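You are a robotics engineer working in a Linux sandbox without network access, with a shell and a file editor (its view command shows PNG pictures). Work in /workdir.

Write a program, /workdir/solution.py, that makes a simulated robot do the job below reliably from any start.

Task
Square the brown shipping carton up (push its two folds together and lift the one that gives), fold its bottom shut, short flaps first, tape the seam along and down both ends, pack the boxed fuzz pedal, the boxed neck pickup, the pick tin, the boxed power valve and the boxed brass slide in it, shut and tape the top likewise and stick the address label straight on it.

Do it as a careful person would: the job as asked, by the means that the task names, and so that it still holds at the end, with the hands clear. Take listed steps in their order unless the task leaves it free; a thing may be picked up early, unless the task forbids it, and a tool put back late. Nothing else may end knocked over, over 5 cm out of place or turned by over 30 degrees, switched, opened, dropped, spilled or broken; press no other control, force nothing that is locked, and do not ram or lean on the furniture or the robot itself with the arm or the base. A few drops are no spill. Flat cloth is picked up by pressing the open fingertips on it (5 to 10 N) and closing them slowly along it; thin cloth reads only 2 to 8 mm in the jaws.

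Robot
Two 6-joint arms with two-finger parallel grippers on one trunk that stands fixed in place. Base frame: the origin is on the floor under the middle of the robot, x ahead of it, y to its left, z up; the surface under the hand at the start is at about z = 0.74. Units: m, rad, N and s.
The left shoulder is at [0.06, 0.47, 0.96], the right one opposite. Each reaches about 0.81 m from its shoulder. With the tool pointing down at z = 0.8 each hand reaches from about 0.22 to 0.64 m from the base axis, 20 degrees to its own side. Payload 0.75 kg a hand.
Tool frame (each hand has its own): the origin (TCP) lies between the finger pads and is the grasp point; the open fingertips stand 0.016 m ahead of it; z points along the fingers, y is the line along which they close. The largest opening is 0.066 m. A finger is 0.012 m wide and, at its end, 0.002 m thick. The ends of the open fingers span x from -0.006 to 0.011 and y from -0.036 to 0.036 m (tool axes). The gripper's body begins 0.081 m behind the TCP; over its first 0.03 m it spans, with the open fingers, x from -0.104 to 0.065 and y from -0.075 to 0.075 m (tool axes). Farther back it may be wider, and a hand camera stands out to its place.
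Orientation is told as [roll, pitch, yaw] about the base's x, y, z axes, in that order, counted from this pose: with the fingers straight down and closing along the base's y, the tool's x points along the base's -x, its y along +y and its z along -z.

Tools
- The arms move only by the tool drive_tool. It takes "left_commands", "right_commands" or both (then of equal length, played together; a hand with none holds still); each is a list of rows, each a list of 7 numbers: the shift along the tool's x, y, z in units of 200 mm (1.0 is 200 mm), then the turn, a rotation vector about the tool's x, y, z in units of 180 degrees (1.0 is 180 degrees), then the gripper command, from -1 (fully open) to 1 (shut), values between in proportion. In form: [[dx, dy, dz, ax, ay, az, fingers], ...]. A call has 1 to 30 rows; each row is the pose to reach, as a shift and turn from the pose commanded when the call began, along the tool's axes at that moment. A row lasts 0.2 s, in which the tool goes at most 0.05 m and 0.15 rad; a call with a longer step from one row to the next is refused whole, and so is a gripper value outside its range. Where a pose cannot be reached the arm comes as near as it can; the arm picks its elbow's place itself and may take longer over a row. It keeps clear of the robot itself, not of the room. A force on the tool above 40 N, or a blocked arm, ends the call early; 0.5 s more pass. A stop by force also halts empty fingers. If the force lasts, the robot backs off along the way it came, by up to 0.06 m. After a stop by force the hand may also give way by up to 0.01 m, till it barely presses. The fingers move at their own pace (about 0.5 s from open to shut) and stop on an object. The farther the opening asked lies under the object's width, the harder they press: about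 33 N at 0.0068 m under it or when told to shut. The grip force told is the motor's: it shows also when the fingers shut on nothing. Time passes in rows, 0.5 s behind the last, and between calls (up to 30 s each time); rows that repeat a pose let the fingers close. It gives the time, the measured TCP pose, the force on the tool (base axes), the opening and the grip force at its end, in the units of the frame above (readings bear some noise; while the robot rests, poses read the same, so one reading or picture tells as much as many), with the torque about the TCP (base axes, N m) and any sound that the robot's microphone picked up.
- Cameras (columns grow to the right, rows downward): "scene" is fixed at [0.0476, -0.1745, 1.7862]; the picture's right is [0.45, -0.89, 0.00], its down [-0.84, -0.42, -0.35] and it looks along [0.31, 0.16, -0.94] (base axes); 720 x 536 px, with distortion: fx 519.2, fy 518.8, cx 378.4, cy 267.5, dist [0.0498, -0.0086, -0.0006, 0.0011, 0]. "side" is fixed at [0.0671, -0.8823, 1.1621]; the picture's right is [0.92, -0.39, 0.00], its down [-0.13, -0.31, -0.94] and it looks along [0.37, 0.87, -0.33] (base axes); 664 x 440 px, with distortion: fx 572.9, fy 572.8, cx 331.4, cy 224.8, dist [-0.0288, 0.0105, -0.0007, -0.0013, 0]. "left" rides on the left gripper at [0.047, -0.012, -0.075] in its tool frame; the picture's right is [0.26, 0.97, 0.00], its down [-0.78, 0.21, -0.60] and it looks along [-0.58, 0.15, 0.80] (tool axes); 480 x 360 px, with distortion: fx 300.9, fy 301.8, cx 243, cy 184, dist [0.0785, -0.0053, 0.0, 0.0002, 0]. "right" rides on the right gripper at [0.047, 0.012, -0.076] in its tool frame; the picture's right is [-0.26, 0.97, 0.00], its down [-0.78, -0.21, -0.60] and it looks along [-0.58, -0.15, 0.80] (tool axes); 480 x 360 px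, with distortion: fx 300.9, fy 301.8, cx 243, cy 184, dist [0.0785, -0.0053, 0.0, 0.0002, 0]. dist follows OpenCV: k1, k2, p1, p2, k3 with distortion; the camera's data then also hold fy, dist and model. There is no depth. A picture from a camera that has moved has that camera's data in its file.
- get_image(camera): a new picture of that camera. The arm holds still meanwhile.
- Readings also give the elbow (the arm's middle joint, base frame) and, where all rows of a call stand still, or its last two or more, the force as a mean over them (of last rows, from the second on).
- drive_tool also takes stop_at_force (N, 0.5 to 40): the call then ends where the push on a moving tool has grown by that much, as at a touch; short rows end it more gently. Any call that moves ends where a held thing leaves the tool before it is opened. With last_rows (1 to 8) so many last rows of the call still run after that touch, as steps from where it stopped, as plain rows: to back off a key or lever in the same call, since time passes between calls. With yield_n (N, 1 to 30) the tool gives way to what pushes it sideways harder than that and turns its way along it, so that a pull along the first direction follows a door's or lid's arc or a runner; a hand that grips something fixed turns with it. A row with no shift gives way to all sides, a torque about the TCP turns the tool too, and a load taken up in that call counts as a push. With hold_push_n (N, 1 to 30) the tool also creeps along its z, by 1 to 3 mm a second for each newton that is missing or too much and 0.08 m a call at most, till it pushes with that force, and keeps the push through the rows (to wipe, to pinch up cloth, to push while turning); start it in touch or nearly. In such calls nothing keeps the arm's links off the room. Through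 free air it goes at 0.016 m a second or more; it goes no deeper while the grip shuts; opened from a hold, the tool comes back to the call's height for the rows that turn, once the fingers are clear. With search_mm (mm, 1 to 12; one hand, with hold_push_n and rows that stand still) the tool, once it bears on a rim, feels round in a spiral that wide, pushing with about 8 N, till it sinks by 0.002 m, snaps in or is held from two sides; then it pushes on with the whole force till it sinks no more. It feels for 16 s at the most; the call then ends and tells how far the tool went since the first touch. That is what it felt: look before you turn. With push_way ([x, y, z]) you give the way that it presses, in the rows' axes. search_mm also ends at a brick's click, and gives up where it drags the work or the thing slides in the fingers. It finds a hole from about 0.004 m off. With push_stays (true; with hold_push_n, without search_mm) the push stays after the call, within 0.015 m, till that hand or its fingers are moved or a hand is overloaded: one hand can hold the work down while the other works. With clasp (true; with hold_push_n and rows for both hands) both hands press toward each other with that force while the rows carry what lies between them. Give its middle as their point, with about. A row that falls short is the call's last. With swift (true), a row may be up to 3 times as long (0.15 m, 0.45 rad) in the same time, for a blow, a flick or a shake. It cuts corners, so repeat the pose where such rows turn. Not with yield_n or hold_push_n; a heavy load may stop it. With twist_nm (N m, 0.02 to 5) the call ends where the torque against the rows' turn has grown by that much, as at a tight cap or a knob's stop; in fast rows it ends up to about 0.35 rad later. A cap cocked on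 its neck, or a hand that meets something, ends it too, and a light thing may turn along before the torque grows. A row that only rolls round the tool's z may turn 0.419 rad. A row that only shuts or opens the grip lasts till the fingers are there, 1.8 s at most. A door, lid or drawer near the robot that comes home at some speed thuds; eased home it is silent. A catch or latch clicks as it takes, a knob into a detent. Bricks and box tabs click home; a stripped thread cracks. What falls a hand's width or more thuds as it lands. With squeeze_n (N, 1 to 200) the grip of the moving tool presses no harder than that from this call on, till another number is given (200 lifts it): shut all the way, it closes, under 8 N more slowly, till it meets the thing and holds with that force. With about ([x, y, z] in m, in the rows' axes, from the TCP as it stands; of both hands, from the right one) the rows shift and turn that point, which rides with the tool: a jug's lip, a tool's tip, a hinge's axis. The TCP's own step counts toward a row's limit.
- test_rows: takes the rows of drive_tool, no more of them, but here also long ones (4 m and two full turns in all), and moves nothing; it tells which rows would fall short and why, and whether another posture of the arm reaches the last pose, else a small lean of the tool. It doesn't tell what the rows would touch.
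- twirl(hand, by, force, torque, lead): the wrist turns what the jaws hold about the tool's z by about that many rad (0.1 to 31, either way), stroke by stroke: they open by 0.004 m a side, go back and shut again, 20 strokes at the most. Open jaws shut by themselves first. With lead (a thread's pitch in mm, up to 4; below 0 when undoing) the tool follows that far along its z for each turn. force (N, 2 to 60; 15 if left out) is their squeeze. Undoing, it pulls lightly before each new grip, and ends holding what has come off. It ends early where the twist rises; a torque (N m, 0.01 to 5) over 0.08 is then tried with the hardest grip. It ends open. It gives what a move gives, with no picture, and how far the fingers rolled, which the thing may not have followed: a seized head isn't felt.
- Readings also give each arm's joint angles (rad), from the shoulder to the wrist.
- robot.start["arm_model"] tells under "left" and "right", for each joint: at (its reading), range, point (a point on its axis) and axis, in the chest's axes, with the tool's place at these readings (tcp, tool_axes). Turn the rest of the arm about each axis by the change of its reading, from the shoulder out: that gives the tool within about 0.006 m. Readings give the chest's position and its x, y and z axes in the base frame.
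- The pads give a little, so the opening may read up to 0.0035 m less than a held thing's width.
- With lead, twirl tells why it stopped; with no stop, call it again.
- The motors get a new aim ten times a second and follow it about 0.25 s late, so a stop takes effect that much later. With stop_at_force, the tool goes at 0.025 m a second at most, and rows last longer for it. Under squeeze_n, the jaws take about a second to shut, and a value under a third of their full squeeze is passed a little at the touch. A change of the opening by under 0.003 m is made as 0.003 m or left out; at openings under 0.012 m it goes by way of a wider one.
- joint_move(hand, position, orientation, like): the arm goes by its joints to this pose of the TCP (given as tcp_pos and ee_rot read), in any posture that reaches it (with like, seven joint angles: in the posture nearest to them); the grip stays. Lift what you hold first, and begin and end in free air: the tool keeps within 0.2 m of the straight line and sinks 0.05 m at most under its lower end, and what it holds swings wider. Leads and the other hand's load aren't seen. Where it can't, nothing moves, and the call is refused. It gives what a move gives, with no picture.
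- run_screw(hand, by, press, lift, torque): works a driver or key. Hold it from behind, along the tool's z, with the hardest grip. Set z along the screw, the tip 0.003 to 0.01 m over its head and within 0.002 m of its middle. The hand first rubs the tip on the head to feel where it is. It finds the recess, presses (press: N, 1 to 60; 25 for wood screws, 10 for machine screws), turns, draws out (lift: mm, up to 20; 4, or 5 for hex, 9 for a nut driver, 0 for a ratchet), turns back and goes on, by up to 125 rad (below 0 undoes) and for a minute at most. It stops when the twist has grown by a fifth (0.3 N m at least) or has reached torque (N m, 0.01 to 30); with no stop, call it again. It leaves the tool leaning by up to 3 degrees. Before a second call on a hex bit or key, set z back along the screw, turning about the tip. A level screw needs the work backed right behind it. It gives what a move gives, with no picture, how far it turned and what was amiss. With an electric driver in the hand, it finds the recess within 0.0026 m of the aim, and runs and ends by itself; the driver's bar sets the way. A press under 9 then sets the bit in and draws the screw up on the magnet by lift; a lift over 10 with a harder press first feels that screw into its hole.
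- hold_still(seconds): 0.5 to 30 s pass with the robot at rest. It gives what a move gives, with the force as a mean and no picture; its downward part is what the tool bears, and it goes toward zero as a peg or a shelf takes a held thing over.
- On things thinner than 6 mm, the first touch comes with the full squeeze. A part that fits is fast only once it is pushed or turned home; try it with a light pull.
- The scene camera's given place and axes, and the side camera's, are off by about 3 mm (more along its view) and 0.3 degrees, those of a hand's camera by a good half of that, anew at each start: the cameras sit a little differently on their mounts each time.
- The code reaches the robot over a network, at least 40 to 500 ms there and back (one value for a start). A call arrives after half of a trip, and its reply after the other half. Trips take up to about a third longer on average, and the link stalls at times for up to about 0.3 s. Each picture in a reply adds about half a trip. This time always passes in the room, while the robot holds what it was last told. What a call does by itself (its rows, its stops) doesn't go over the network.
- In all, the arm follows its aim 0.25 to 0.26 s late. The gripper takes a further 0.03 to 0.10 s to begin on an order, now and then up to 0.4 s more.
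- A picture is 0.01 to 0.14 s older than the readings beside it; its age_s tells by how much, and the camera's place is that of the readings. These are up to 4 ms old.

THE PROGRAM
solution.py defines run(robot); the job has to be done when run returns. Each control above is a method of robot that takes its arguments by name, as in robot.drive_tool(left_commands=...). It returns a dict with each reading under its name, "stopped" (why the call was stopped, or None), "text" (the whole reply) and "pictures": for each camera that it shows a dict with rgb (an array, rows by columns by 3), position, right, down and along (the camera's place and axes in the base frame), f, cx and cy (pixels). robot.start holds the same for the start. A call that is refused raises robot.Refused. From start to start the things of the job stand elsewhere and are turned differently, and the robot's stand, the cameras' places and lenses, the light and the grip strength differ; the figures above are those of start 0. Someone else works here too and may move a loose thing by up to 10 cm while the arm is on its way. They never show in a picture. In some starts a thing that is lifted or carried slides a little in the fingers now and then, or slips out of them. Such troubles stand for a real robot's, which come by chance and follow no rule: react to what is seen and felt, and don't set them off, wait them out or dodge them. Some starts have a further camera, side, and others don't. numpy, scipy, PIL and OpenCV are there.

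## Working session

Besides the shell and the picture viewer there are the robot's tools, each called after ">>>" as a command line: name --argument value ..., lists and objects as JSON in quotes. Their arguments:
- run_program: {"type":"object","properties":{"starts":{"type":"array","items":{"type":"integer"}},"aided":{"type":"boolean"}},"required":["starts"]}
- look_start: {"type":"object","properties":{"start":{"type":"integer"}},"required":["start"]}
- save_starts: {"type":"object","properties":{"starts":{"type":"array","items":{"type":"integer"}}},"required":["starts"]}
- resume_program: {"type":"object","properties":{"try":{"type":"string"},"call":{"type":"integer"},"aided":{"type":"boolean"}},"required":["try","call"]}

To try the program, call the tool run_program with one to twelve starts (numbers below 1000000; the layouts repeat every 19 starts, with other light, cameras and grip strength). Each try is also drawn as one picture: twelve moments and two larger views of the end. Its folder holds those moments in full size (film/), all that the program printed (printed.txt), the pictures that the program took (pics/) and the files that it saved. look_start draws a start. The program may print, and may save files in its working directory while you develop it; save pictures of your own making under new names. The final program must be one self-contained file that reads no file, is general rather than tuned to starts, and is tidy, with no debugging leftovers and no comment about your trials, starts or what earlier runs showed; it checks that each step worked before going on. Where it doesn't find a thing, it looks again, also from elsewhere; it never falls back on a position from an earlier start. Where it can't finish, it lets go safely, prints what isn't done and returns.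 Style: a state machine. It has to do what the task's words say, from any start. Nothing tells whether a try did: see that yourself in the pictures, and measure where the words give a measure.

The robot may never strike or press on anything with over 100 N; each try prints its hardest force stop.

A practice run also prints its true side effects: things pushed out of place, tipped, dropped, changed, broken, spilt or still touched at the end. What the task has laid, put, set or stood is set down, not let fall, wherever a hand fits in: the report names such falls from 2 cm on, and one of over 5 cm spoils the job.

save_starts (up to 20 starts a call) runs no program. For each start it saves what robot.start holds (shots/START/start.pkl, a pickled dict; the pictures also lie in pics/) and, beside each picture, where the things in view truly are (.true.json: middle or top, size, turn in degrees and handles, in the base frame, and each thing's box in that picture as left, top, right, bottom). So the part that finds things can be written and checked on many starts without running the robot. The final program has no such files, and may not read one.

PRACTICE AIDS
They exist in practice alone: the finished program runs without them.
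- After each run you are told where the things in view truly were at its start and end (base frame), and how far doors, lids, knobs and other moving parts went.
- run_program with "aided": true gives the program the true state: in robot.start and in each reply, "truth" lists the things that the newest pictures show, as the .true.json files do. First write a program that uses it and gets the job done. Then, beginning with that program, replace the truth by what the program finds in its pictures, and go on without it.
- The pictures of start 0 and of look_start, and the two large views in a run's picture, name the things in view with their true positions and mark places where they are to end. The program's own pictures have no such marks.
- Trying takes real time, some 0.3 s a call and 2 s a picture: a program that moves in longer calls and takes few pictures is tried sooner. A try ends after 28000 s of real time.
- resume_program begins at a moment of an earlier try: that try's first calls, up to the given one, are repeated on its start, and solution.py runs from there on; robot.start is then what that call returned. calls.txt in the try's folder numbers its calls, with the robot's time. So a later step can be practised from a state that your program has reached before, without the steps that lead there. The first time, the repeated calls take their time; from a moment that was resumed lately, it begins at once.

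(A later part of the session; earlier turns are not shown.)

```bash
cd /workdir; ls; wc -l src/* exp/aid.py; cat src/a_geom.py src/b_arm.py
```

```text
an1.py
an2.py
an3.py
an4.py
build.py
cal1.pkl
cal11.pkl
crop.py
dry.py
ed.py
exp
f2.pkl
g2.pkl
kin.py
last.sh
layouts.pkl
lib.py
mont.py
off.py
old
pics
runs
s1.pkl
shots
solution.py
src
start0
t1.pkl
t1.py
t10a.pkl
t10b.pkl
t10c.pkl
t13a.pkl
t13b.pkl
t2.py
t3.py
t4.py
t8a.pkl
tools.py
tr.py
u1a.pkl
u1b.pkl
u2a.pkl
u2b.pkl
v
vis.py
   96 src/a_geom.py
  284 src/b_arm.py
   76 src/c_view.py
   89 src/d_calib.py
   14 src/e_things.py
    5 src/f_sight.py
   97 src/g_poses.py
  441 src/h_job.py
    7 src/i_run.py
  108 exp/aid.py
 1217 total
import itertools
import re

import cv2
import numpy as np
from scipy.ndimage import map_coordinates
from scipy.optimize import least_squares
from scipy.spatial.transform import Rotation

TABLE = 0.74
X, Y, Z = np.eye(3)
DEG = np.pi / 180
SIDES = ("left", "right")


class Trouble(Exception):
    """A step did not work out."""


# ---------------------------------------------------------------- geometry

def vec(*values):
    return np.array(values, float)


def unit(v):
    return np.asarray(v, float) / np.linalg.norm(v, axis=-1, keepdims=True)


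def norm(v):
    return float(np.linalg.norm(v))


def wrap(angle, period=2 * np.pi):
    return (angle + period / 2) % period - period / 2


def rot(v):
    angle = norm(v)
    if angle < 1e-12:
        return np.eye(3)
    x, y, z = np.asarray(v) / angle
    k = np.array([[0, -z, y], [z, 0, -x], [-y, x, 0]])
    return np.eye(3) + np.sin(angle) * k + (1 - np.cos(angle)) * k @ k


def rotvec(matrix):
    return Rotation.from_matrix(matrix).as_rotvec()


def frame(origin=(0, 0, 0), axes=np.eye(3)):
    pose = np.eye(4)
    pose[:3, :3], pose[:3, 3] = axes, origin
    return pose


def flat_frame(x, y, z, yaw):
    return frame((x, y, z), rot(Z * yaw))


def yaw_of(pose):
    return np.arctan2(pose[1, 0], pose[0, 0])


def inv(pose):
    return frame(-pose[:3, :3].T @ pose[:3, 3], pose[:3, :3].T)


def apply(pose, points):
    return np.asarray(points, float) @ pose[:3, :3].T + pose[:3, 3]


def shifted(pose, by):
    return frame(by) @ pose


def turned(pose, by, about):
    return frame(about - rot(by) @ about, rot(by)) @ pose


def blend(a, b, t):
    turn = rotvec(b[:3, :3] @ a[:3, :3].T)
    return frame(a[:3, 3] + t * (b[:3, 3] - a[:3, 3]), rot(turn * t) @ a[:3, :3])


def gap(a, b):
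    """Distance and angle between two poses."""
    return norm(a[:3, 3] - b[:3, 3]), norm(rotvec(a[:3, :3].T @ b[:3, :3]))


def tool(point, along, closing, ahead=0.0):
    """The tool pose that has the place `ahead` of the TCP at `point`."""
    z = unit(along)
    y = unit(closing - z * np.dot(closing, z))
    return frame(point - z * ahead, np.column_stack([np.cross(y, z), y, z]))


# ---------------------------------------------------------------- arms

JOINTS = [0, 1, 3, 4, 5, 6]
TOOL_DOWN = np.diag([-1.0, 1, -1])
TIP = 0.016
OPENING = 0.066
REACH = 0.578
STIFFNESS = vec(80, 215, 215, 62, 250, 14)


def camera_pose(picture):
    axes = np.column_stack([picture["right"], picture["down"], picture["along"]])
    return frame(picture["position"], Rotation.from_matrix(axes).as_matrix())


class Arm:
    """Kinematics of one arm, with the correction from its readings to its true pose."""

    def __init__(self, start, side):
        model = start["arm_model"][side]
        chest = np.array(start["chest position"])
        self.side = side
        self.sign = 1 if side == "left" else -1
        self.home = np.array(model["at"])[JOINTS]
        self.limits = np.array(model["range"])[JOINTS]
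        self.points = np.array(model["point"])[JOINTS] + chest
        self.axes = unit(np.array(model["axis"])[JOINTS])
        axes = Rotation.from_matrix(np.array(model["tool_axes"]).T).as_matrix()
        self.tcp = frame(np.array(model["tcp"]) + chest, axes)
        self.offset = np.zeros(6)
        self.mount = np.eye(4)
        self.grip = -1.0
        self.carry()
        self.read(start)
        self.resync()
        self.camera = inv(self.reading) @ camera_pose(start["pictures"][side])

    def read(self, reply):
        turn = Rotation.from_euler("xyz", reply[self.side + "_ee_rot"]).as_matrix()
        self.reading = frame(reply[self.side + "_tcp_pos"], turn @ TOOL_DOWN)
        self.q = self.solve(self.reading, np.array(reply[self.side + "_joint angles"])[JOINTS])[0]
        self.force = np.array(reply[self.side + "_ft_force"])
        self.opening = reply[self.side + "_finger_gap"]

    def carry(self, weight=0.0, middle=Z * 0, point=Z * TIP):
        """Tells what the hand bears, and with which point it pushes (both in the tool's frame)."""
        self.weight, self.middle, self.point = weight, middle, point

    def resync(self):
        self.command, self.aim_q = self.reading.copy(), self.q + self.offset
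        self.rubbing, self.push = np.zeros(6), np.zeros(3)

    def ordered(self, q, rubbing, push):
        """The pose to order so that the soft, rubbing joints come to q with the fingertips pushing."""
        now, places, axes = self.chain(q - self.offset)
        radius = norm(((now[:3, 3] + places[4]) / 2 - self.points[1])[:2])
        trail = rubbing * vec(0.0045, 0.024 * radius, 0.007, 0.003, 0.003, 0.006)
        torque = (np.cross(axes, apply(now, self.point) - places) @ push
                  + np.cross(axes, apply(now, self.middle) - places) @ Z * self.weight)
        return self.forward(q - self.offset + trail + torque / STIFFNESS)

    def learn(self, share):
        """In free air, what is left between aim and pose is an error in the tracked command."""
        miss = self.reading @ inv(self.forward(self.aim_q - self.offset))
        self.command = blend(self.command, miss @ self.command, share)

    def chain(self, q):
        """Tool pose, joint places and joint axes at the angles q."""
        turn, shift, places, axes = np.eye(3), np.zeros(3), [], []
        for point, axis, angle in zip(self.points, self.axes, q - self.home):
            places.append(turn @ point + shift)
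            axes.append(turn @ axis)
            step = rot(axes[-1] * angle)
            turn, shift = step @ turn, step @ (shift - places[-1]) + places[-1]
        return frame(shift, turn) @ self.tcp, np.array(places), np.array(axes)

    def forward(self, q):
        return self.chain(q)[0]

    def solve(self, pose, q):
        """The joint angles near q for a tool pose, and the error that is left."""
        for _ in range(40):
            now, places, axes = self.chain(q)
            error = np.r_[pose[:3, 3] - now[:3, 3], 0.2 * rotvec(pose[:3, :3] @ now[:3, :3].T)]
            if norm(error) < 2e-5:
                break
            jac = np.vstack([np.cross(axes, now[:3, 3] - places).T, 0.2 * axes.T])
            step = np.linalg.solve(jac.T @ jac + 1e-5 * np.eye(6), jac.T @ error)
            q = q + step * min(1, 0.4 / np.abs(step).max())
        return q, norm(error)

    def slack(self, q):
        """How far (rad) a posture is from the joints' ends and from a stretched elbow."""
        q = q - self.offset
        stretch = 6 * (REACH - norm(self.chain(q)[1][4] - self.points[1]))
        return min((q - self.limits[:, 0]).min() - 0.04, (self.limits[:, 1] - q).min() - 0.04, stretch)

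    def posture(self, pose, wrist_bend=1):
        """The elbow-up posture for a tool pose, with the wrist bent down (1) or up (-1)."""
        wrist = apply(pose, (0, 0, -0.2)) - self.points[1]
        heading = np.arctan2(wrist[1], wrist[0]) * self.axes[0, 2]
        distance = min(norm(wrist), 0.6)
        half = np.arccos(distance / 0.606)
        rise = np.arctan2(wrist[2], norm(wrist[:2]))
        q = vec(heading, 1.374 - rise - half, 2 * half + 0.197, 0, 0, 0)
        now, _, axes = self.chain(q)
        forearm = now[:3, 2]
        bend = wrist_bend * np.cross(forearm, pose[:3, 2])
        q[4] = wrist_bend * np.arctan2(norm(bend), forearm @ pose[:3, 2])
        q[3] = np.arctan2(axes[3] @ np.cross(axes[4], bend), axes[4] @ bend)
        now, _, axes = self.chain(q)
        q[5] = np.arctan2(axes[5] @ np.cross(now[:3, 1], pose[:3, 1]), now[:3, 1] @ pose[:3, 1])
        q, error = self.solve(pose, q)
        return q if error < 1e-3 else None

    def peering(self, hand, target, distance):
        """Shifts a hand so that its camera sees a target above the fingers, from a distance."""
        camera = hand @ self.camera
        return shifted(hand, target - apply(camera, unit((0, -0.3, 1)) * distance))

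    @property
    def pose(self):
        return self.forward(self.q + self.offset)

    @property
    def aim(self):
        return self.forward(self.aim_q)

    @property
    def tip(self):
        return apply(self.pose, Z * TIP)


def grip_for(opening):
    return float(np.clip(1 - 2 * opening / OPENING, -1, 1))


class Body:
    """Moves both arms along paths given in true poses, and takes pictures."""

    def __init__(self, robot):
        self.robot = robot
        self.left, self.right = (Arm(robot.start, side) for side in SIDES)
        self.arms = {"left": self.left, "right": self.right}
        self.scene_fix = np.eye(4)
        self.reply, self.sounds = robot.start, []

    def take(self, reply):
        self.reply = reply
        self.sounds += re.findall(r"[a-z]+", str(reply.get("heard", "")))
        for arm in self.arms.values():
            arm.read(reply)
        return reply

    def play(self, tracks, free=False, pushes=None, holding=False, **options):
        """Runs one list of (joint angles, grip) per arm."""
        count = max(len(track) for track in tracks.values())
        plans = {}
        for side, track in tracks.items():
            arm = self.arms[side]
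            q, rubbing, plans[side] = arm.aim_q, arm.rubbing, []
            ramp = np.zeros((count, 3))
            if pushes and side in pushes:
                ramp = np.linspace(arm.push, pushes[side], count + 1)[1:]
            for (goal, grip), push in zip(track + track[-1:] * count, ramp):
                q, rubbing = goal, np.clip(rubbing + (goal - q) / 0.001, -1, 1)
                plans[side].append((arm.ordered(q, rubbing, push), grip, q, rubbing, push))
        k = 0
        while k < len(plans[side]):
            before = {s: plan[k - 1][0] if k else self.arms[s].command for s, plan in plans.items()}
            if any(d > 0.049 or a > 0.147 for d, a in (gap(before[s], plans[s][k][0]) for s in plans)):
                for side, plan in plans.items():
                    plan.insert(k, (blend(before[side], plan[k][0], 0.5), *plan[k][1:]))
            else:
                k += 1
        first = 0
        while first < k:
            rows = {}
            for side, plan in plans.items():
                arm, part = self.arms[side], plan[first:first + 30]
                steps = [(inv(arm.command) @ pose, grip) for pose, grip, *_ in part]
                rows[side + "_commands"] = [
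                    [float(v) for v in (*(step[:3, 3] / 0.2), *(rotvec(step[:3, :3]) / np.pi), grip)]
                    for step, grip in steps]
                arm.command, arm.grip, arm.aim_q, arm.rubbing, arm.push = part[-1]
            reply = self.take(self.robot.drive_tool(**rows, **options))
            short = [key for key in reply if "out of reach" in key or "short" in key]
            for side in plans:
                if reply["stopped"] or any(side in key for key in short):
                    self.arms[side].resync()
            let_go = re.search(r"row (\d+).*held thing left", reply["stopped"] or "")
            if let_go and not holding:
                first += int(let_go[1]) - 1
                rest = {side: [(q, grip) for _, grip, q, *_ in plan[first:]] for side, plan in plans.items()}
                return self.play(rest, free, pushes, **options)
            if reply["stopped"] or short:
                raise Trouble(reply["stopped"] or short[0])
            first += 30
        if free:
            for side in plans:
                self.arms[side].learn(0.6)

    def settle(self, within=0.001, tries=3, sides=SIDES):
        """Brings hands in free air closer to their aims."""
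        for _ in range(tries):
            tracks = {}
            for side in sides:
                arm = self.arms[side]
                if norm(arm.tip - apply(arm.aim, Z * TIP)) > within:
                    tracks[side] = [(arm.aim_q, arm.grip)]
                    arm.aim_q = arm.q + arm.offset
            if tracks:
                self.play(tracks, free=True)

    def line(self, left=None, right=None, speed=0.15, openings=None, rows=1, **options):
        """Takes the hands in step through poses, on straight lines."""
        paths = {side: [self.arms[side].aim] + (path if isinstance(path, list) else [path])
                 for side, path in zip(SIDES, (left, right)) if path is not None}
        legs = max(len(path) for path in paths.values()) - 1
        paths = {s: p + p[-1:] * (legs + 1 - len(p)) for s, p in paths.items()}
        lengths = [max(max(d / (0.2 * speed), a / min(0.13, speed), 1e-6)
                       for d, a in (gap(p[k], p[k + 1]) for p in paths.values())) for k in range(legs)]
        marks = np.r_[0, np.cumsum(lengths)]
        times = np.interp(np.linspace(0, marks[-1], max(rows, int(marks[-1]) + 1) + 1)[1:], marks, np.arange(legs + 1))
        tracks = {}
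        for side, path in paths.items():
            arm = self.arms[side]
            q, tracks[side] = arm.aim_q, []
            grip = [arm.grip]
            if openings and side in openings:
                wanted = openings[side]
                grip = grip + list(map(grip_for, wanted)) if isinstance(wanted, list) else [grip_for(wanted)]
            for t in times:
                k = min(int(t), legs - 1)
                q, error = arm.solve(blend(path[k], path[k + 1], t - k), q)
                if error > 1e-3 or arm.slack(q) < -0.035:
                    raise Trouble(f"the {side} hand cannot reach along its way")
                tracks[side].append((q, float(np.interp(t, np.arange(len(grip)), grip))))
        self.play(tracks, **options)

    def swing(self, left=None, right=None, openings=None):
        """Takes the hands through poses in free air, by their joints."""
        tracks = {}
        for side, path in zip(SIDES, (left, right)):
            if path is None:
                continue
            arm = self.arms[side]
            q, tracks[side] = arm.aim_q, []
            grip = grip_for(openings[side]) if openings and side in openings else arm.grip
            for pose in path if isinstance(path, list) else [path]:
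                goal = pose if pose.ndim == 1 else arm.posture(pose)
                if goal is None or arm.slack(goal) < -0.035:
                    raise Trouble(f"the {side} hand cannot reach its goal")
                fine = [arm.forward(q + (goal - q) * t) for t in np.linspace(0, 1, 21)]
                size = np.array([gap(a, b) for a, b in zip(fine, fine[1:])]) / (0.046, 0.138)
                count = int(max(20 * size.max(), np.abs(goal - q).max() / 0.2)) + 1
                tracks[side] += [(q + (goal - q) * (k + 1) / count, grip) for k in range(count)]
                q = goal
        self.play(tracks, free=True)
        for side, track in tracks.items():
            arm, goal = self.arms[side], track[-1][0]
            if np.abs(arm.q + arm.offset - goal).max() > 0.6:
                self.change_posture(arm, goal - arm.offset)

    def change_posture(self, arm, q):
        """Turns the wrist over where the arm has come to its goal in the other posture."""
        pose = arm.forward(q)
        angles = Rotation.from_matrix(pose[:3, :3] @ TOOL_DOWN).as_euler("xyz")
        self.take(self.robot.joint_move(hand=arm.side, position=pose[:3, 3].tolist(), orientation=angles.tolist(),
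                                        like=np.insert(q, 2, 0).tolist()))
        arm.resync()

    def both(self, *pairs, **options):
        """Takes the hands through pairs of poses."""
        self.line(*map(list, zip(*pairs)), **options)

    def fingers(self, arm, opening, rows=3, **options):
        """Sets the opening of a hand where it stands."""
        self.play({arm.side: [(arm.aim_q, grip_for(opening))] * rows}, **options)

    def look(self, camera):
        return View(self.robot.get_image(camera=camera)["pictures"][camera], camera, self)
```

```bash
cd /workdir; cat src/c_view.py src/d_calib.py src/e_things.py src/f_sight.py src/g_poses.py
```

```text
# ---------------------------------------------------------------- cameras

class View:
    """A picture with its camera's calibrated pose."""

    def __init__(self, picture, camera, body):
        self.camera = camera
        self.rgb = np.ascontiguousarray(picture["rgb"])
        self.focal = vec(picture["f"], picture.get("fy", picture["f"]))
        self.centre = vec(picture["cx"], picture["cy"])
        self.dist = np.array(picture.get("dist", np.zeros(5)), float)
        self.given = camera_pose(picture)
        if camera in SIDES:
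            arm = body.arms[camera]
            self.on_tool, self.opening = arm.camera, arm.opening
            self.q = arm.solve(self.given @ inv(arm.camera), arm.q)[0]
        self.place(body)

    def place(self, body):
        if self.camera in SIDES:
            arm = body.arms[self.camera]
            self.pose = arm.forward(self.q + arm.offset) @ self.on_tool @ arm.mount
        else:
            self.pose = self.given @ body.scene_fix if self.camera == "scene" else self.given

    def project(self, points):
        local = apply(inv(self.pose), points)
        depth = np.maximum(local[..., 2], 1e-3)
        x, y = np.clip(local[..., 0] / depth, -2, 2), np.clip(local[..., 1] / depth, -2, 2)
        k1, k2, p1, p2, _ = self.dist
        r = x * x + y * y
        scale = 1 + k1 * r + k2 * r * r
        bent = np.stack([x * scale + 2 * p1 * x * y + p2 * (r + 2 * x * x),
                         y * scale + p1 * (r + 2 * y * y) + 2 * p2 * x * y], -1)
        return bent * self.focal + self.centre

    def local_rays(self, pixels):
        plain = ((np.asarray(pixels, float) - self.centre) / self.focal).reshape(-1, 1, 2)
        plain = cv2.undistortPoints(plain, np.eye(3), self.dist).reshape(-1, 2)
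        return unit(np.c_[plain, np.ones(len(plain))])

    def on_level(self, pixels, height):
        rays = self.local_rays(pixels) @ self.pose[:3, :3].T
        return self.pose[:3, 3] + rays * (height - self.pose[2, 3]) / rays[:, 2:]

    def inside(self, pixels, margin=2):
        size = np.array(self.rgb.shape[1::-1])
        return ((pixels >= margin) & (pixels <= size - 1 - margin)).all(-1)

    def free(self):
        """Mask of the pixels that the hand's own fingers leave free."""
        mask = np.full(self.rgb.shape[:2], 255, np.uint8)
        if self.camera in SIDES:
            to_base = self.pose @ inv(self.on_tool)
            for sign in (1, -1):
                outline = [(x, sign * (self.opening / 2 + y), z)
                           for z, xs, ys in ((0.017, (-0.005, 0.01), (-0.001, 0.004)),
                                             (-0.01, (-0.013, 0.018), (0, 0.012)),
                                             (-0.05, (-0.026, 0.03), (0.002, 0.025)))
                           for x in xs for y in ys]
                hull = cv2.convexHull(self.project(apply(to_base, outline)).astype(np.int32))
                cv2.fillConvexPoly(mask, hull, 0)
            mask = cv2.erode(mask, np.ones((11, 11), np.uint8))
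        return mask

    def sample(self, points, image=None):
        """The picture's values at a grid of points."""
        pixels = self.project(points).astype(np.float32)
        return cv2.remap(self.rgb if image is None else image, pixels[..., 0], pixels[..., 1], cv2.INTER_LINEAR)


def level_grid(xs, ys, height):
    x, y = np.meshgrid(xs, ys, indexing="ij")
    return np.stack([x, y, np.full_like(x, height)], -1)


# ---------------------------------------------------------------- calibration

def features(view):
    """SIFT rays and descriptors, of the picture itself and of its view from straight above."""
    grey = cv2.createCLAHE(2.0, (4, 4)).apply(cv2.cvtColor(view.rgb, cv2.COLOR_RGB2GRAY))
    sift = cv2.SIFT_create(700, contrastThreshold=0.025, enable_precise_upscale=True)
    grid = level_grid(np.arange(0.15, 0.85, 0.0012), np.arange(-0.65, 0.7, 0.0012), TABLE + 0.03)
    mask = cv2.erode(view.sample(grid, view.free()), np.ones((5, 5), np.uint8))
    found = []
    for image, free, rectified in ((grey, view.free(), False), (view.sample(grid, grey), mask, True)):
        keys, descriptors = sift.detectAndCompute(image, free)
        if len(keys) < 2:
            found.append((np.zeros((0, 3)), np.zeros((0, 128), np.float32)))
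            continue
        pixels = np.array([key.pt for key in keys])
        if rectified:
            pixels = view.project(grid[0, 0] + 0.0012 * np.c_[pixels[:, ::-1], np.zeros(len(keys))])
        found.append((view.local_rays(pixels), np.sqrt(descriptors / descriptors.sum(1, keepdims=True))))
    return found


def crossing(origin_a, ray_a, origin_b, ray_b):
    """Where two rays pass each other, how far they miss, and their lengths up to there."""
    normal, base = np.cross(ray_a, ray_b), origin_b - origin_a
    square = np.maximum((normal ** 2).sum(-1), 1e-6)
    far_a = (np.cross(base, ray_b) * normal).sum(-1) / square
    far_b = (np.cross(base, ray_a) * normal).sum(-1) / square
    point = (origin_a + ray_a * far_a[:, None] + origin_b + ray_b * far_b[:, None]) / 2
    return point, (base * normal).sum(-1) / np.sqrt(square), far_a, far_b


def match_views(views):
    """Pairs of rays from two views that show the same spot of the bench."""
    found = [features(view) for view in views]
    pairs = []
    for (i, a), (j, b) in itertools.combinations(enumerate(views), 2):
        for (rays_a, desc_a), (rays_b, desc_b) in zip(found[i], found[j]):
            if min(len(rays_a), len(rays_b)) < 2:
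                continue
            distance = np.sqrt(np.maximum(2 - 2 * desc_a @ desc_b.T, 0))
            two = np.partition(distance, 1, axis=1)[:, :2]
            best = distance.argmin(1)
            keep = (two[:, 0] < 0.82 * two[:, 1]) & (distance.argmin(0)[best] == np.arange(len(best)))
            ra, rb = rays_a[keep], rays_b[best[keep]]
            wa, wb = ra @ a.pose[:3, :3].T, rb @ b.pose[:3, :3].T
            point, miss, far_a, far_b = crossing(a.pose[:3, 3], wa, b.pose[:3, 3], wb)
            good = ((np.abs(miss) < 0.06) & (np.minimum(far_a, far_b) > 0.1) & ((wa * wb).sum(1) < 0.99)
                    & (np.abs(point - (0.5, 0, 0.85)) < (0.4, 0.8, 0.22)).all(1))
            pairs += [(i, j, *u, *v) for u, v in zip(ra[good][:40], rb[good][:40])]
    return np.array(pairs).reshape(-1, 8)


def nudge(values):
    return frame(values[:3], rot(values[3:]))


def calibrate(body, views):
    """Finds the joints' zero errors and the cameras' mounting errors from overlapping pictures."""
    pairs = match_views(views)
    first, second = pairs[:, 0].astype(int), pairs[:, 1].astype(int)
    per_arm = [1.8 * DEG] * 6 + [0.0012] * 3 + [0.2 * DEG] * 3
    spread = np.array(per_arm * 2 + [0.0025, 0.0025, 0.004] + [0.3 * DEG] * 3)

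    def misses(scaled):
        values = scaled * spread
        for arm, own in zip(body.arms.values(), (values[:12], values[12:24])):
            arm.offset, arm.mount = own[:6], nudge(own[6:])
        body.scene_fix = nudge(values[24:])
        for view in views:
            view.place(body)
        poses = np.array([view.pose for view in views])
        a, b = poses[first], poses[second]
        _, miss, far_a, far_b = crossing(a[:, :3, 3], np.einsum("nij,nj->ni", a[:, :3, :3], pairs[:, 2:5]),
                                         b[:, :3, 3], np.einsum("nij,nj->ni", b[:, :3, :3], pairs[:, 5:]))
        return miss / np.hypot(np.clip(far_a, 0.2, 0.6), np.clip(far_b, 0.2, 0.6))

    before = {side: arm.offset.copy() for side, arm in body.arms.items()}
    scaled = np.zeros(len(spread))
    for scale in (0.03, 0.015, 0.008, 0.004, 0.003, 0.003):
        weight = 0.35 / scale / np.sqrt(1 + (misses(scaled) / scale) ** 4)
        scaled = least_squares(lambda s: np.r_[weight * misses(s), s], scaled, max_nfev=3, diff_step=1e-4).x
    agreed = np.abs(misses(scaled)) < 0.006
    for side, arm in body.arms.items():
        arm.aim_q = arm.aim_q + arm.offset - before[side]
    cameras = np.array([view.camera for view in views])
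    return {name: int((agreed & ((cameras[first] == name) | (cameras[second] == name))).sum())
            for name in (*SIDES, "scene")}



# ---------------------------------------------------------------- the things of the job
# A carton's frame has x across it (away from the robot), y along its seam (to the left) and z up.
# It lies on the bench under a flat or lying carton, and at the rim of a standing one.

LONG, WIDE, DEEP = 0.102, 0.072, 0.051      # half sizes, to the middle of the board
FLAP, BOARD = 0.07, 0.002
FLAT = 0.172                                # half length of the flat carton
RIMS = {"bottom": TABLE + BOARD + 2 * DEEP + FLAP, "top": TABLE + BOARD + 2 * DEEP}
GOODS = {"pickup": (0.092, 0.044, 0.030), "slide": (0.070, 0.030, 0.030), "pedal": (0.105, 0.054, 0.048),
         "valve": (0.088, 0.036, 0.036), "tin": (0.062, 0.046, 0.020)}
LABEL, FEEDER_TOP = (0.09, 0.06), 0.815
ROLLER, ROLLER_RADIUS = vec(0.1415, -0.049, 0), 0.012       # in the frame of the lying tape gun, x to its nose


class Sight:
    def __init__(self, body):
        self.body = body


# ---------------------------------------------------------------- hand poses, in the frames of the things

def leaning(toward, lean, closing, point=(0, 0, 0)):
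    """A hand with its fingertips at a point and its wrist leaning by some degrees toward a side."""
    return tool(np.array(point, float), -Z * np.cos(lean * DEG) - toward * np.sin(lean * DEG), closing, TIP)


def touching(hand, normal):
    """Moves a hand off a face so far that the rim of its fingertips just touches."""
    return shifted(hand, normal * (np.abs(normal @ hand[:3, :3]) @ (0.006, 0.002, 0)))


def flap_point(hinge, outward, angle, radius, lift=0.0):
    """A point on the outer face of a flap that is folded in by some degrees, and the normal there."""
    cos, sin = np.cos(angle * DEG), np.sin(angle * DEG)
    normal = outward * cos + Z * sin
    return hinge + radius * (Z * cos - outward * sin) + normal * (BOARD + lift), normal


def at_fold(y, z, lean, opening=0.0):
    """A hand whose right fingertip is at a fold of the flat carton."""
    hand = leaning(Y, lean, Y, (0, y, z))
    return shifted(hand, hand[:3, 1] * opening / 2)


def on_short_flap(sign, angle, radius, lift=0.0):
    point, normal = flap_point(vec(0.008, sign * LONG, -0.004), sign * Y, angle, radius, lift)
    return touching(leaning(sign * Y, 30, Y, point), normal)


def inside_long_flap(sign, angle, lift=0.0):
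    """The left (1) or right (-1) hand on the inner face of the far or near long flap."""
    point, normal = flap_point(sign * WIDE * X, sign * X, angle, 0.058, -2 * BOARD - lift)
    return touching(leaning(sign * Y, 33, -sign * X, point), -normal)


def straddling(angle, height, back=0.0, aside=0.0):
    """The left hand astride the near long flap, with its inner finger on the short flap."""
    hand = touching(leaning(Y, 35, -X, (-WIDE, 0.068, height)), Z)
    return turned(hand, Y * angle * DEG, vec(-WIDE, 0, -BOARD)) @ frame((0, aside, -back))


def on_near_flap(angle, lift=0.0, y=-0.05):
    """The right hand forking the edge of the near long flap."""
    point = (-WIDE - BOARD + 0.068 * np.sin(angle * DEG), y, 0.058 * np.cos(angle * DEG) + BOARD + lift)
    return touching(leaning(-Y, 30, X, point), Z)


def on_far_flap(angle, lift=0.0, y=-0.05):
    """The right hand forking the edge of the far long flap."""
    point, _ = flap_point(vec(WIDE, y, 0), X, angle, 0.057)
    overhang = max(0, -0.013 * np.sin(angle * DEG))
    return touching(leaning(-Y, 35, X, point + (overhang - 0.014, 0, lift)), Z)


def at_corners(carton, wide=0.0, back=0.0):
    """Both hands, 0.04 m open, round two opposite upright edges of a standing carton."""
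    hands = []
    for sign in (1, -1):
        out = sign * unit(carton[:3, 0] + carton[:3, 1])
        corner = apply(carton, (sign * (WIDE + BOARD), sign * (LONG + BOARD), -0.022))
        hand = leaning(unit(out / 2 + sign * Y), 25, sign * np.cross(Z, out), corner + out * (wide - 0.015))
        hands.append(hand @ frame((0, 0, -back)))
    return hands


def prongs(point, roll, out=0.0, tilt=17):
    """Both hands with their open fingertips on the carton's ends."""
    hands = []
    for sign in (1, -1):
        hand = touching(leaning(sign * Y, 90 - tilt, sign * X, point + sign * Y * (LONG + BOARD + out)), sign * Y)
        hands.append(turned(hand, Y * roll * DEG, point))
    return hands


GUN_GRIP = leaning(-X, 2, -Y, (-0.036, -0.018, -0.024))


def taping(y, z, pitch, cant=0.0):
    """The right hand with the gun's roller in the plane of the seam and its nose pitched down."""
    nose = -Z * np.sin(pitch * DEG) - Y * np.cos(pitch * DEG)
    axes = rot(Y * cant * DEG) @ np.column_stack([nose, np.cross(-X, nose), -X])
    return frame(vec(0, y, z) - axes @ ROLLER, axes) @ GUN_GRIP


def at_label(y, z, pitch, opening=0.0):
    """The right hand from the side at the label's free end, its lower fingertip at y and z."""
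    hand = tool(vec(-0.034, y, z), vec(-0.05, np.cos(pitch * DEG), -np.sin(pitch * DEG)), Z, TIP)
    return shifted(hand, hand[:3, 1] * opening / 2)


def under_label(angle, opening):
    """The same hand with the label's edge on its lower finger, the label tipped about its other edge."""
    edge = vec(1 - 2 * np.cos(angle * DEG), 2 * np.sin(angle * DEG)) * LABEL[1] / 2
    return at_label(*(edge + 0.016 * vec(np.cos(42 * DEG), -np.sin(42 * DEG))), 42, opening)
```

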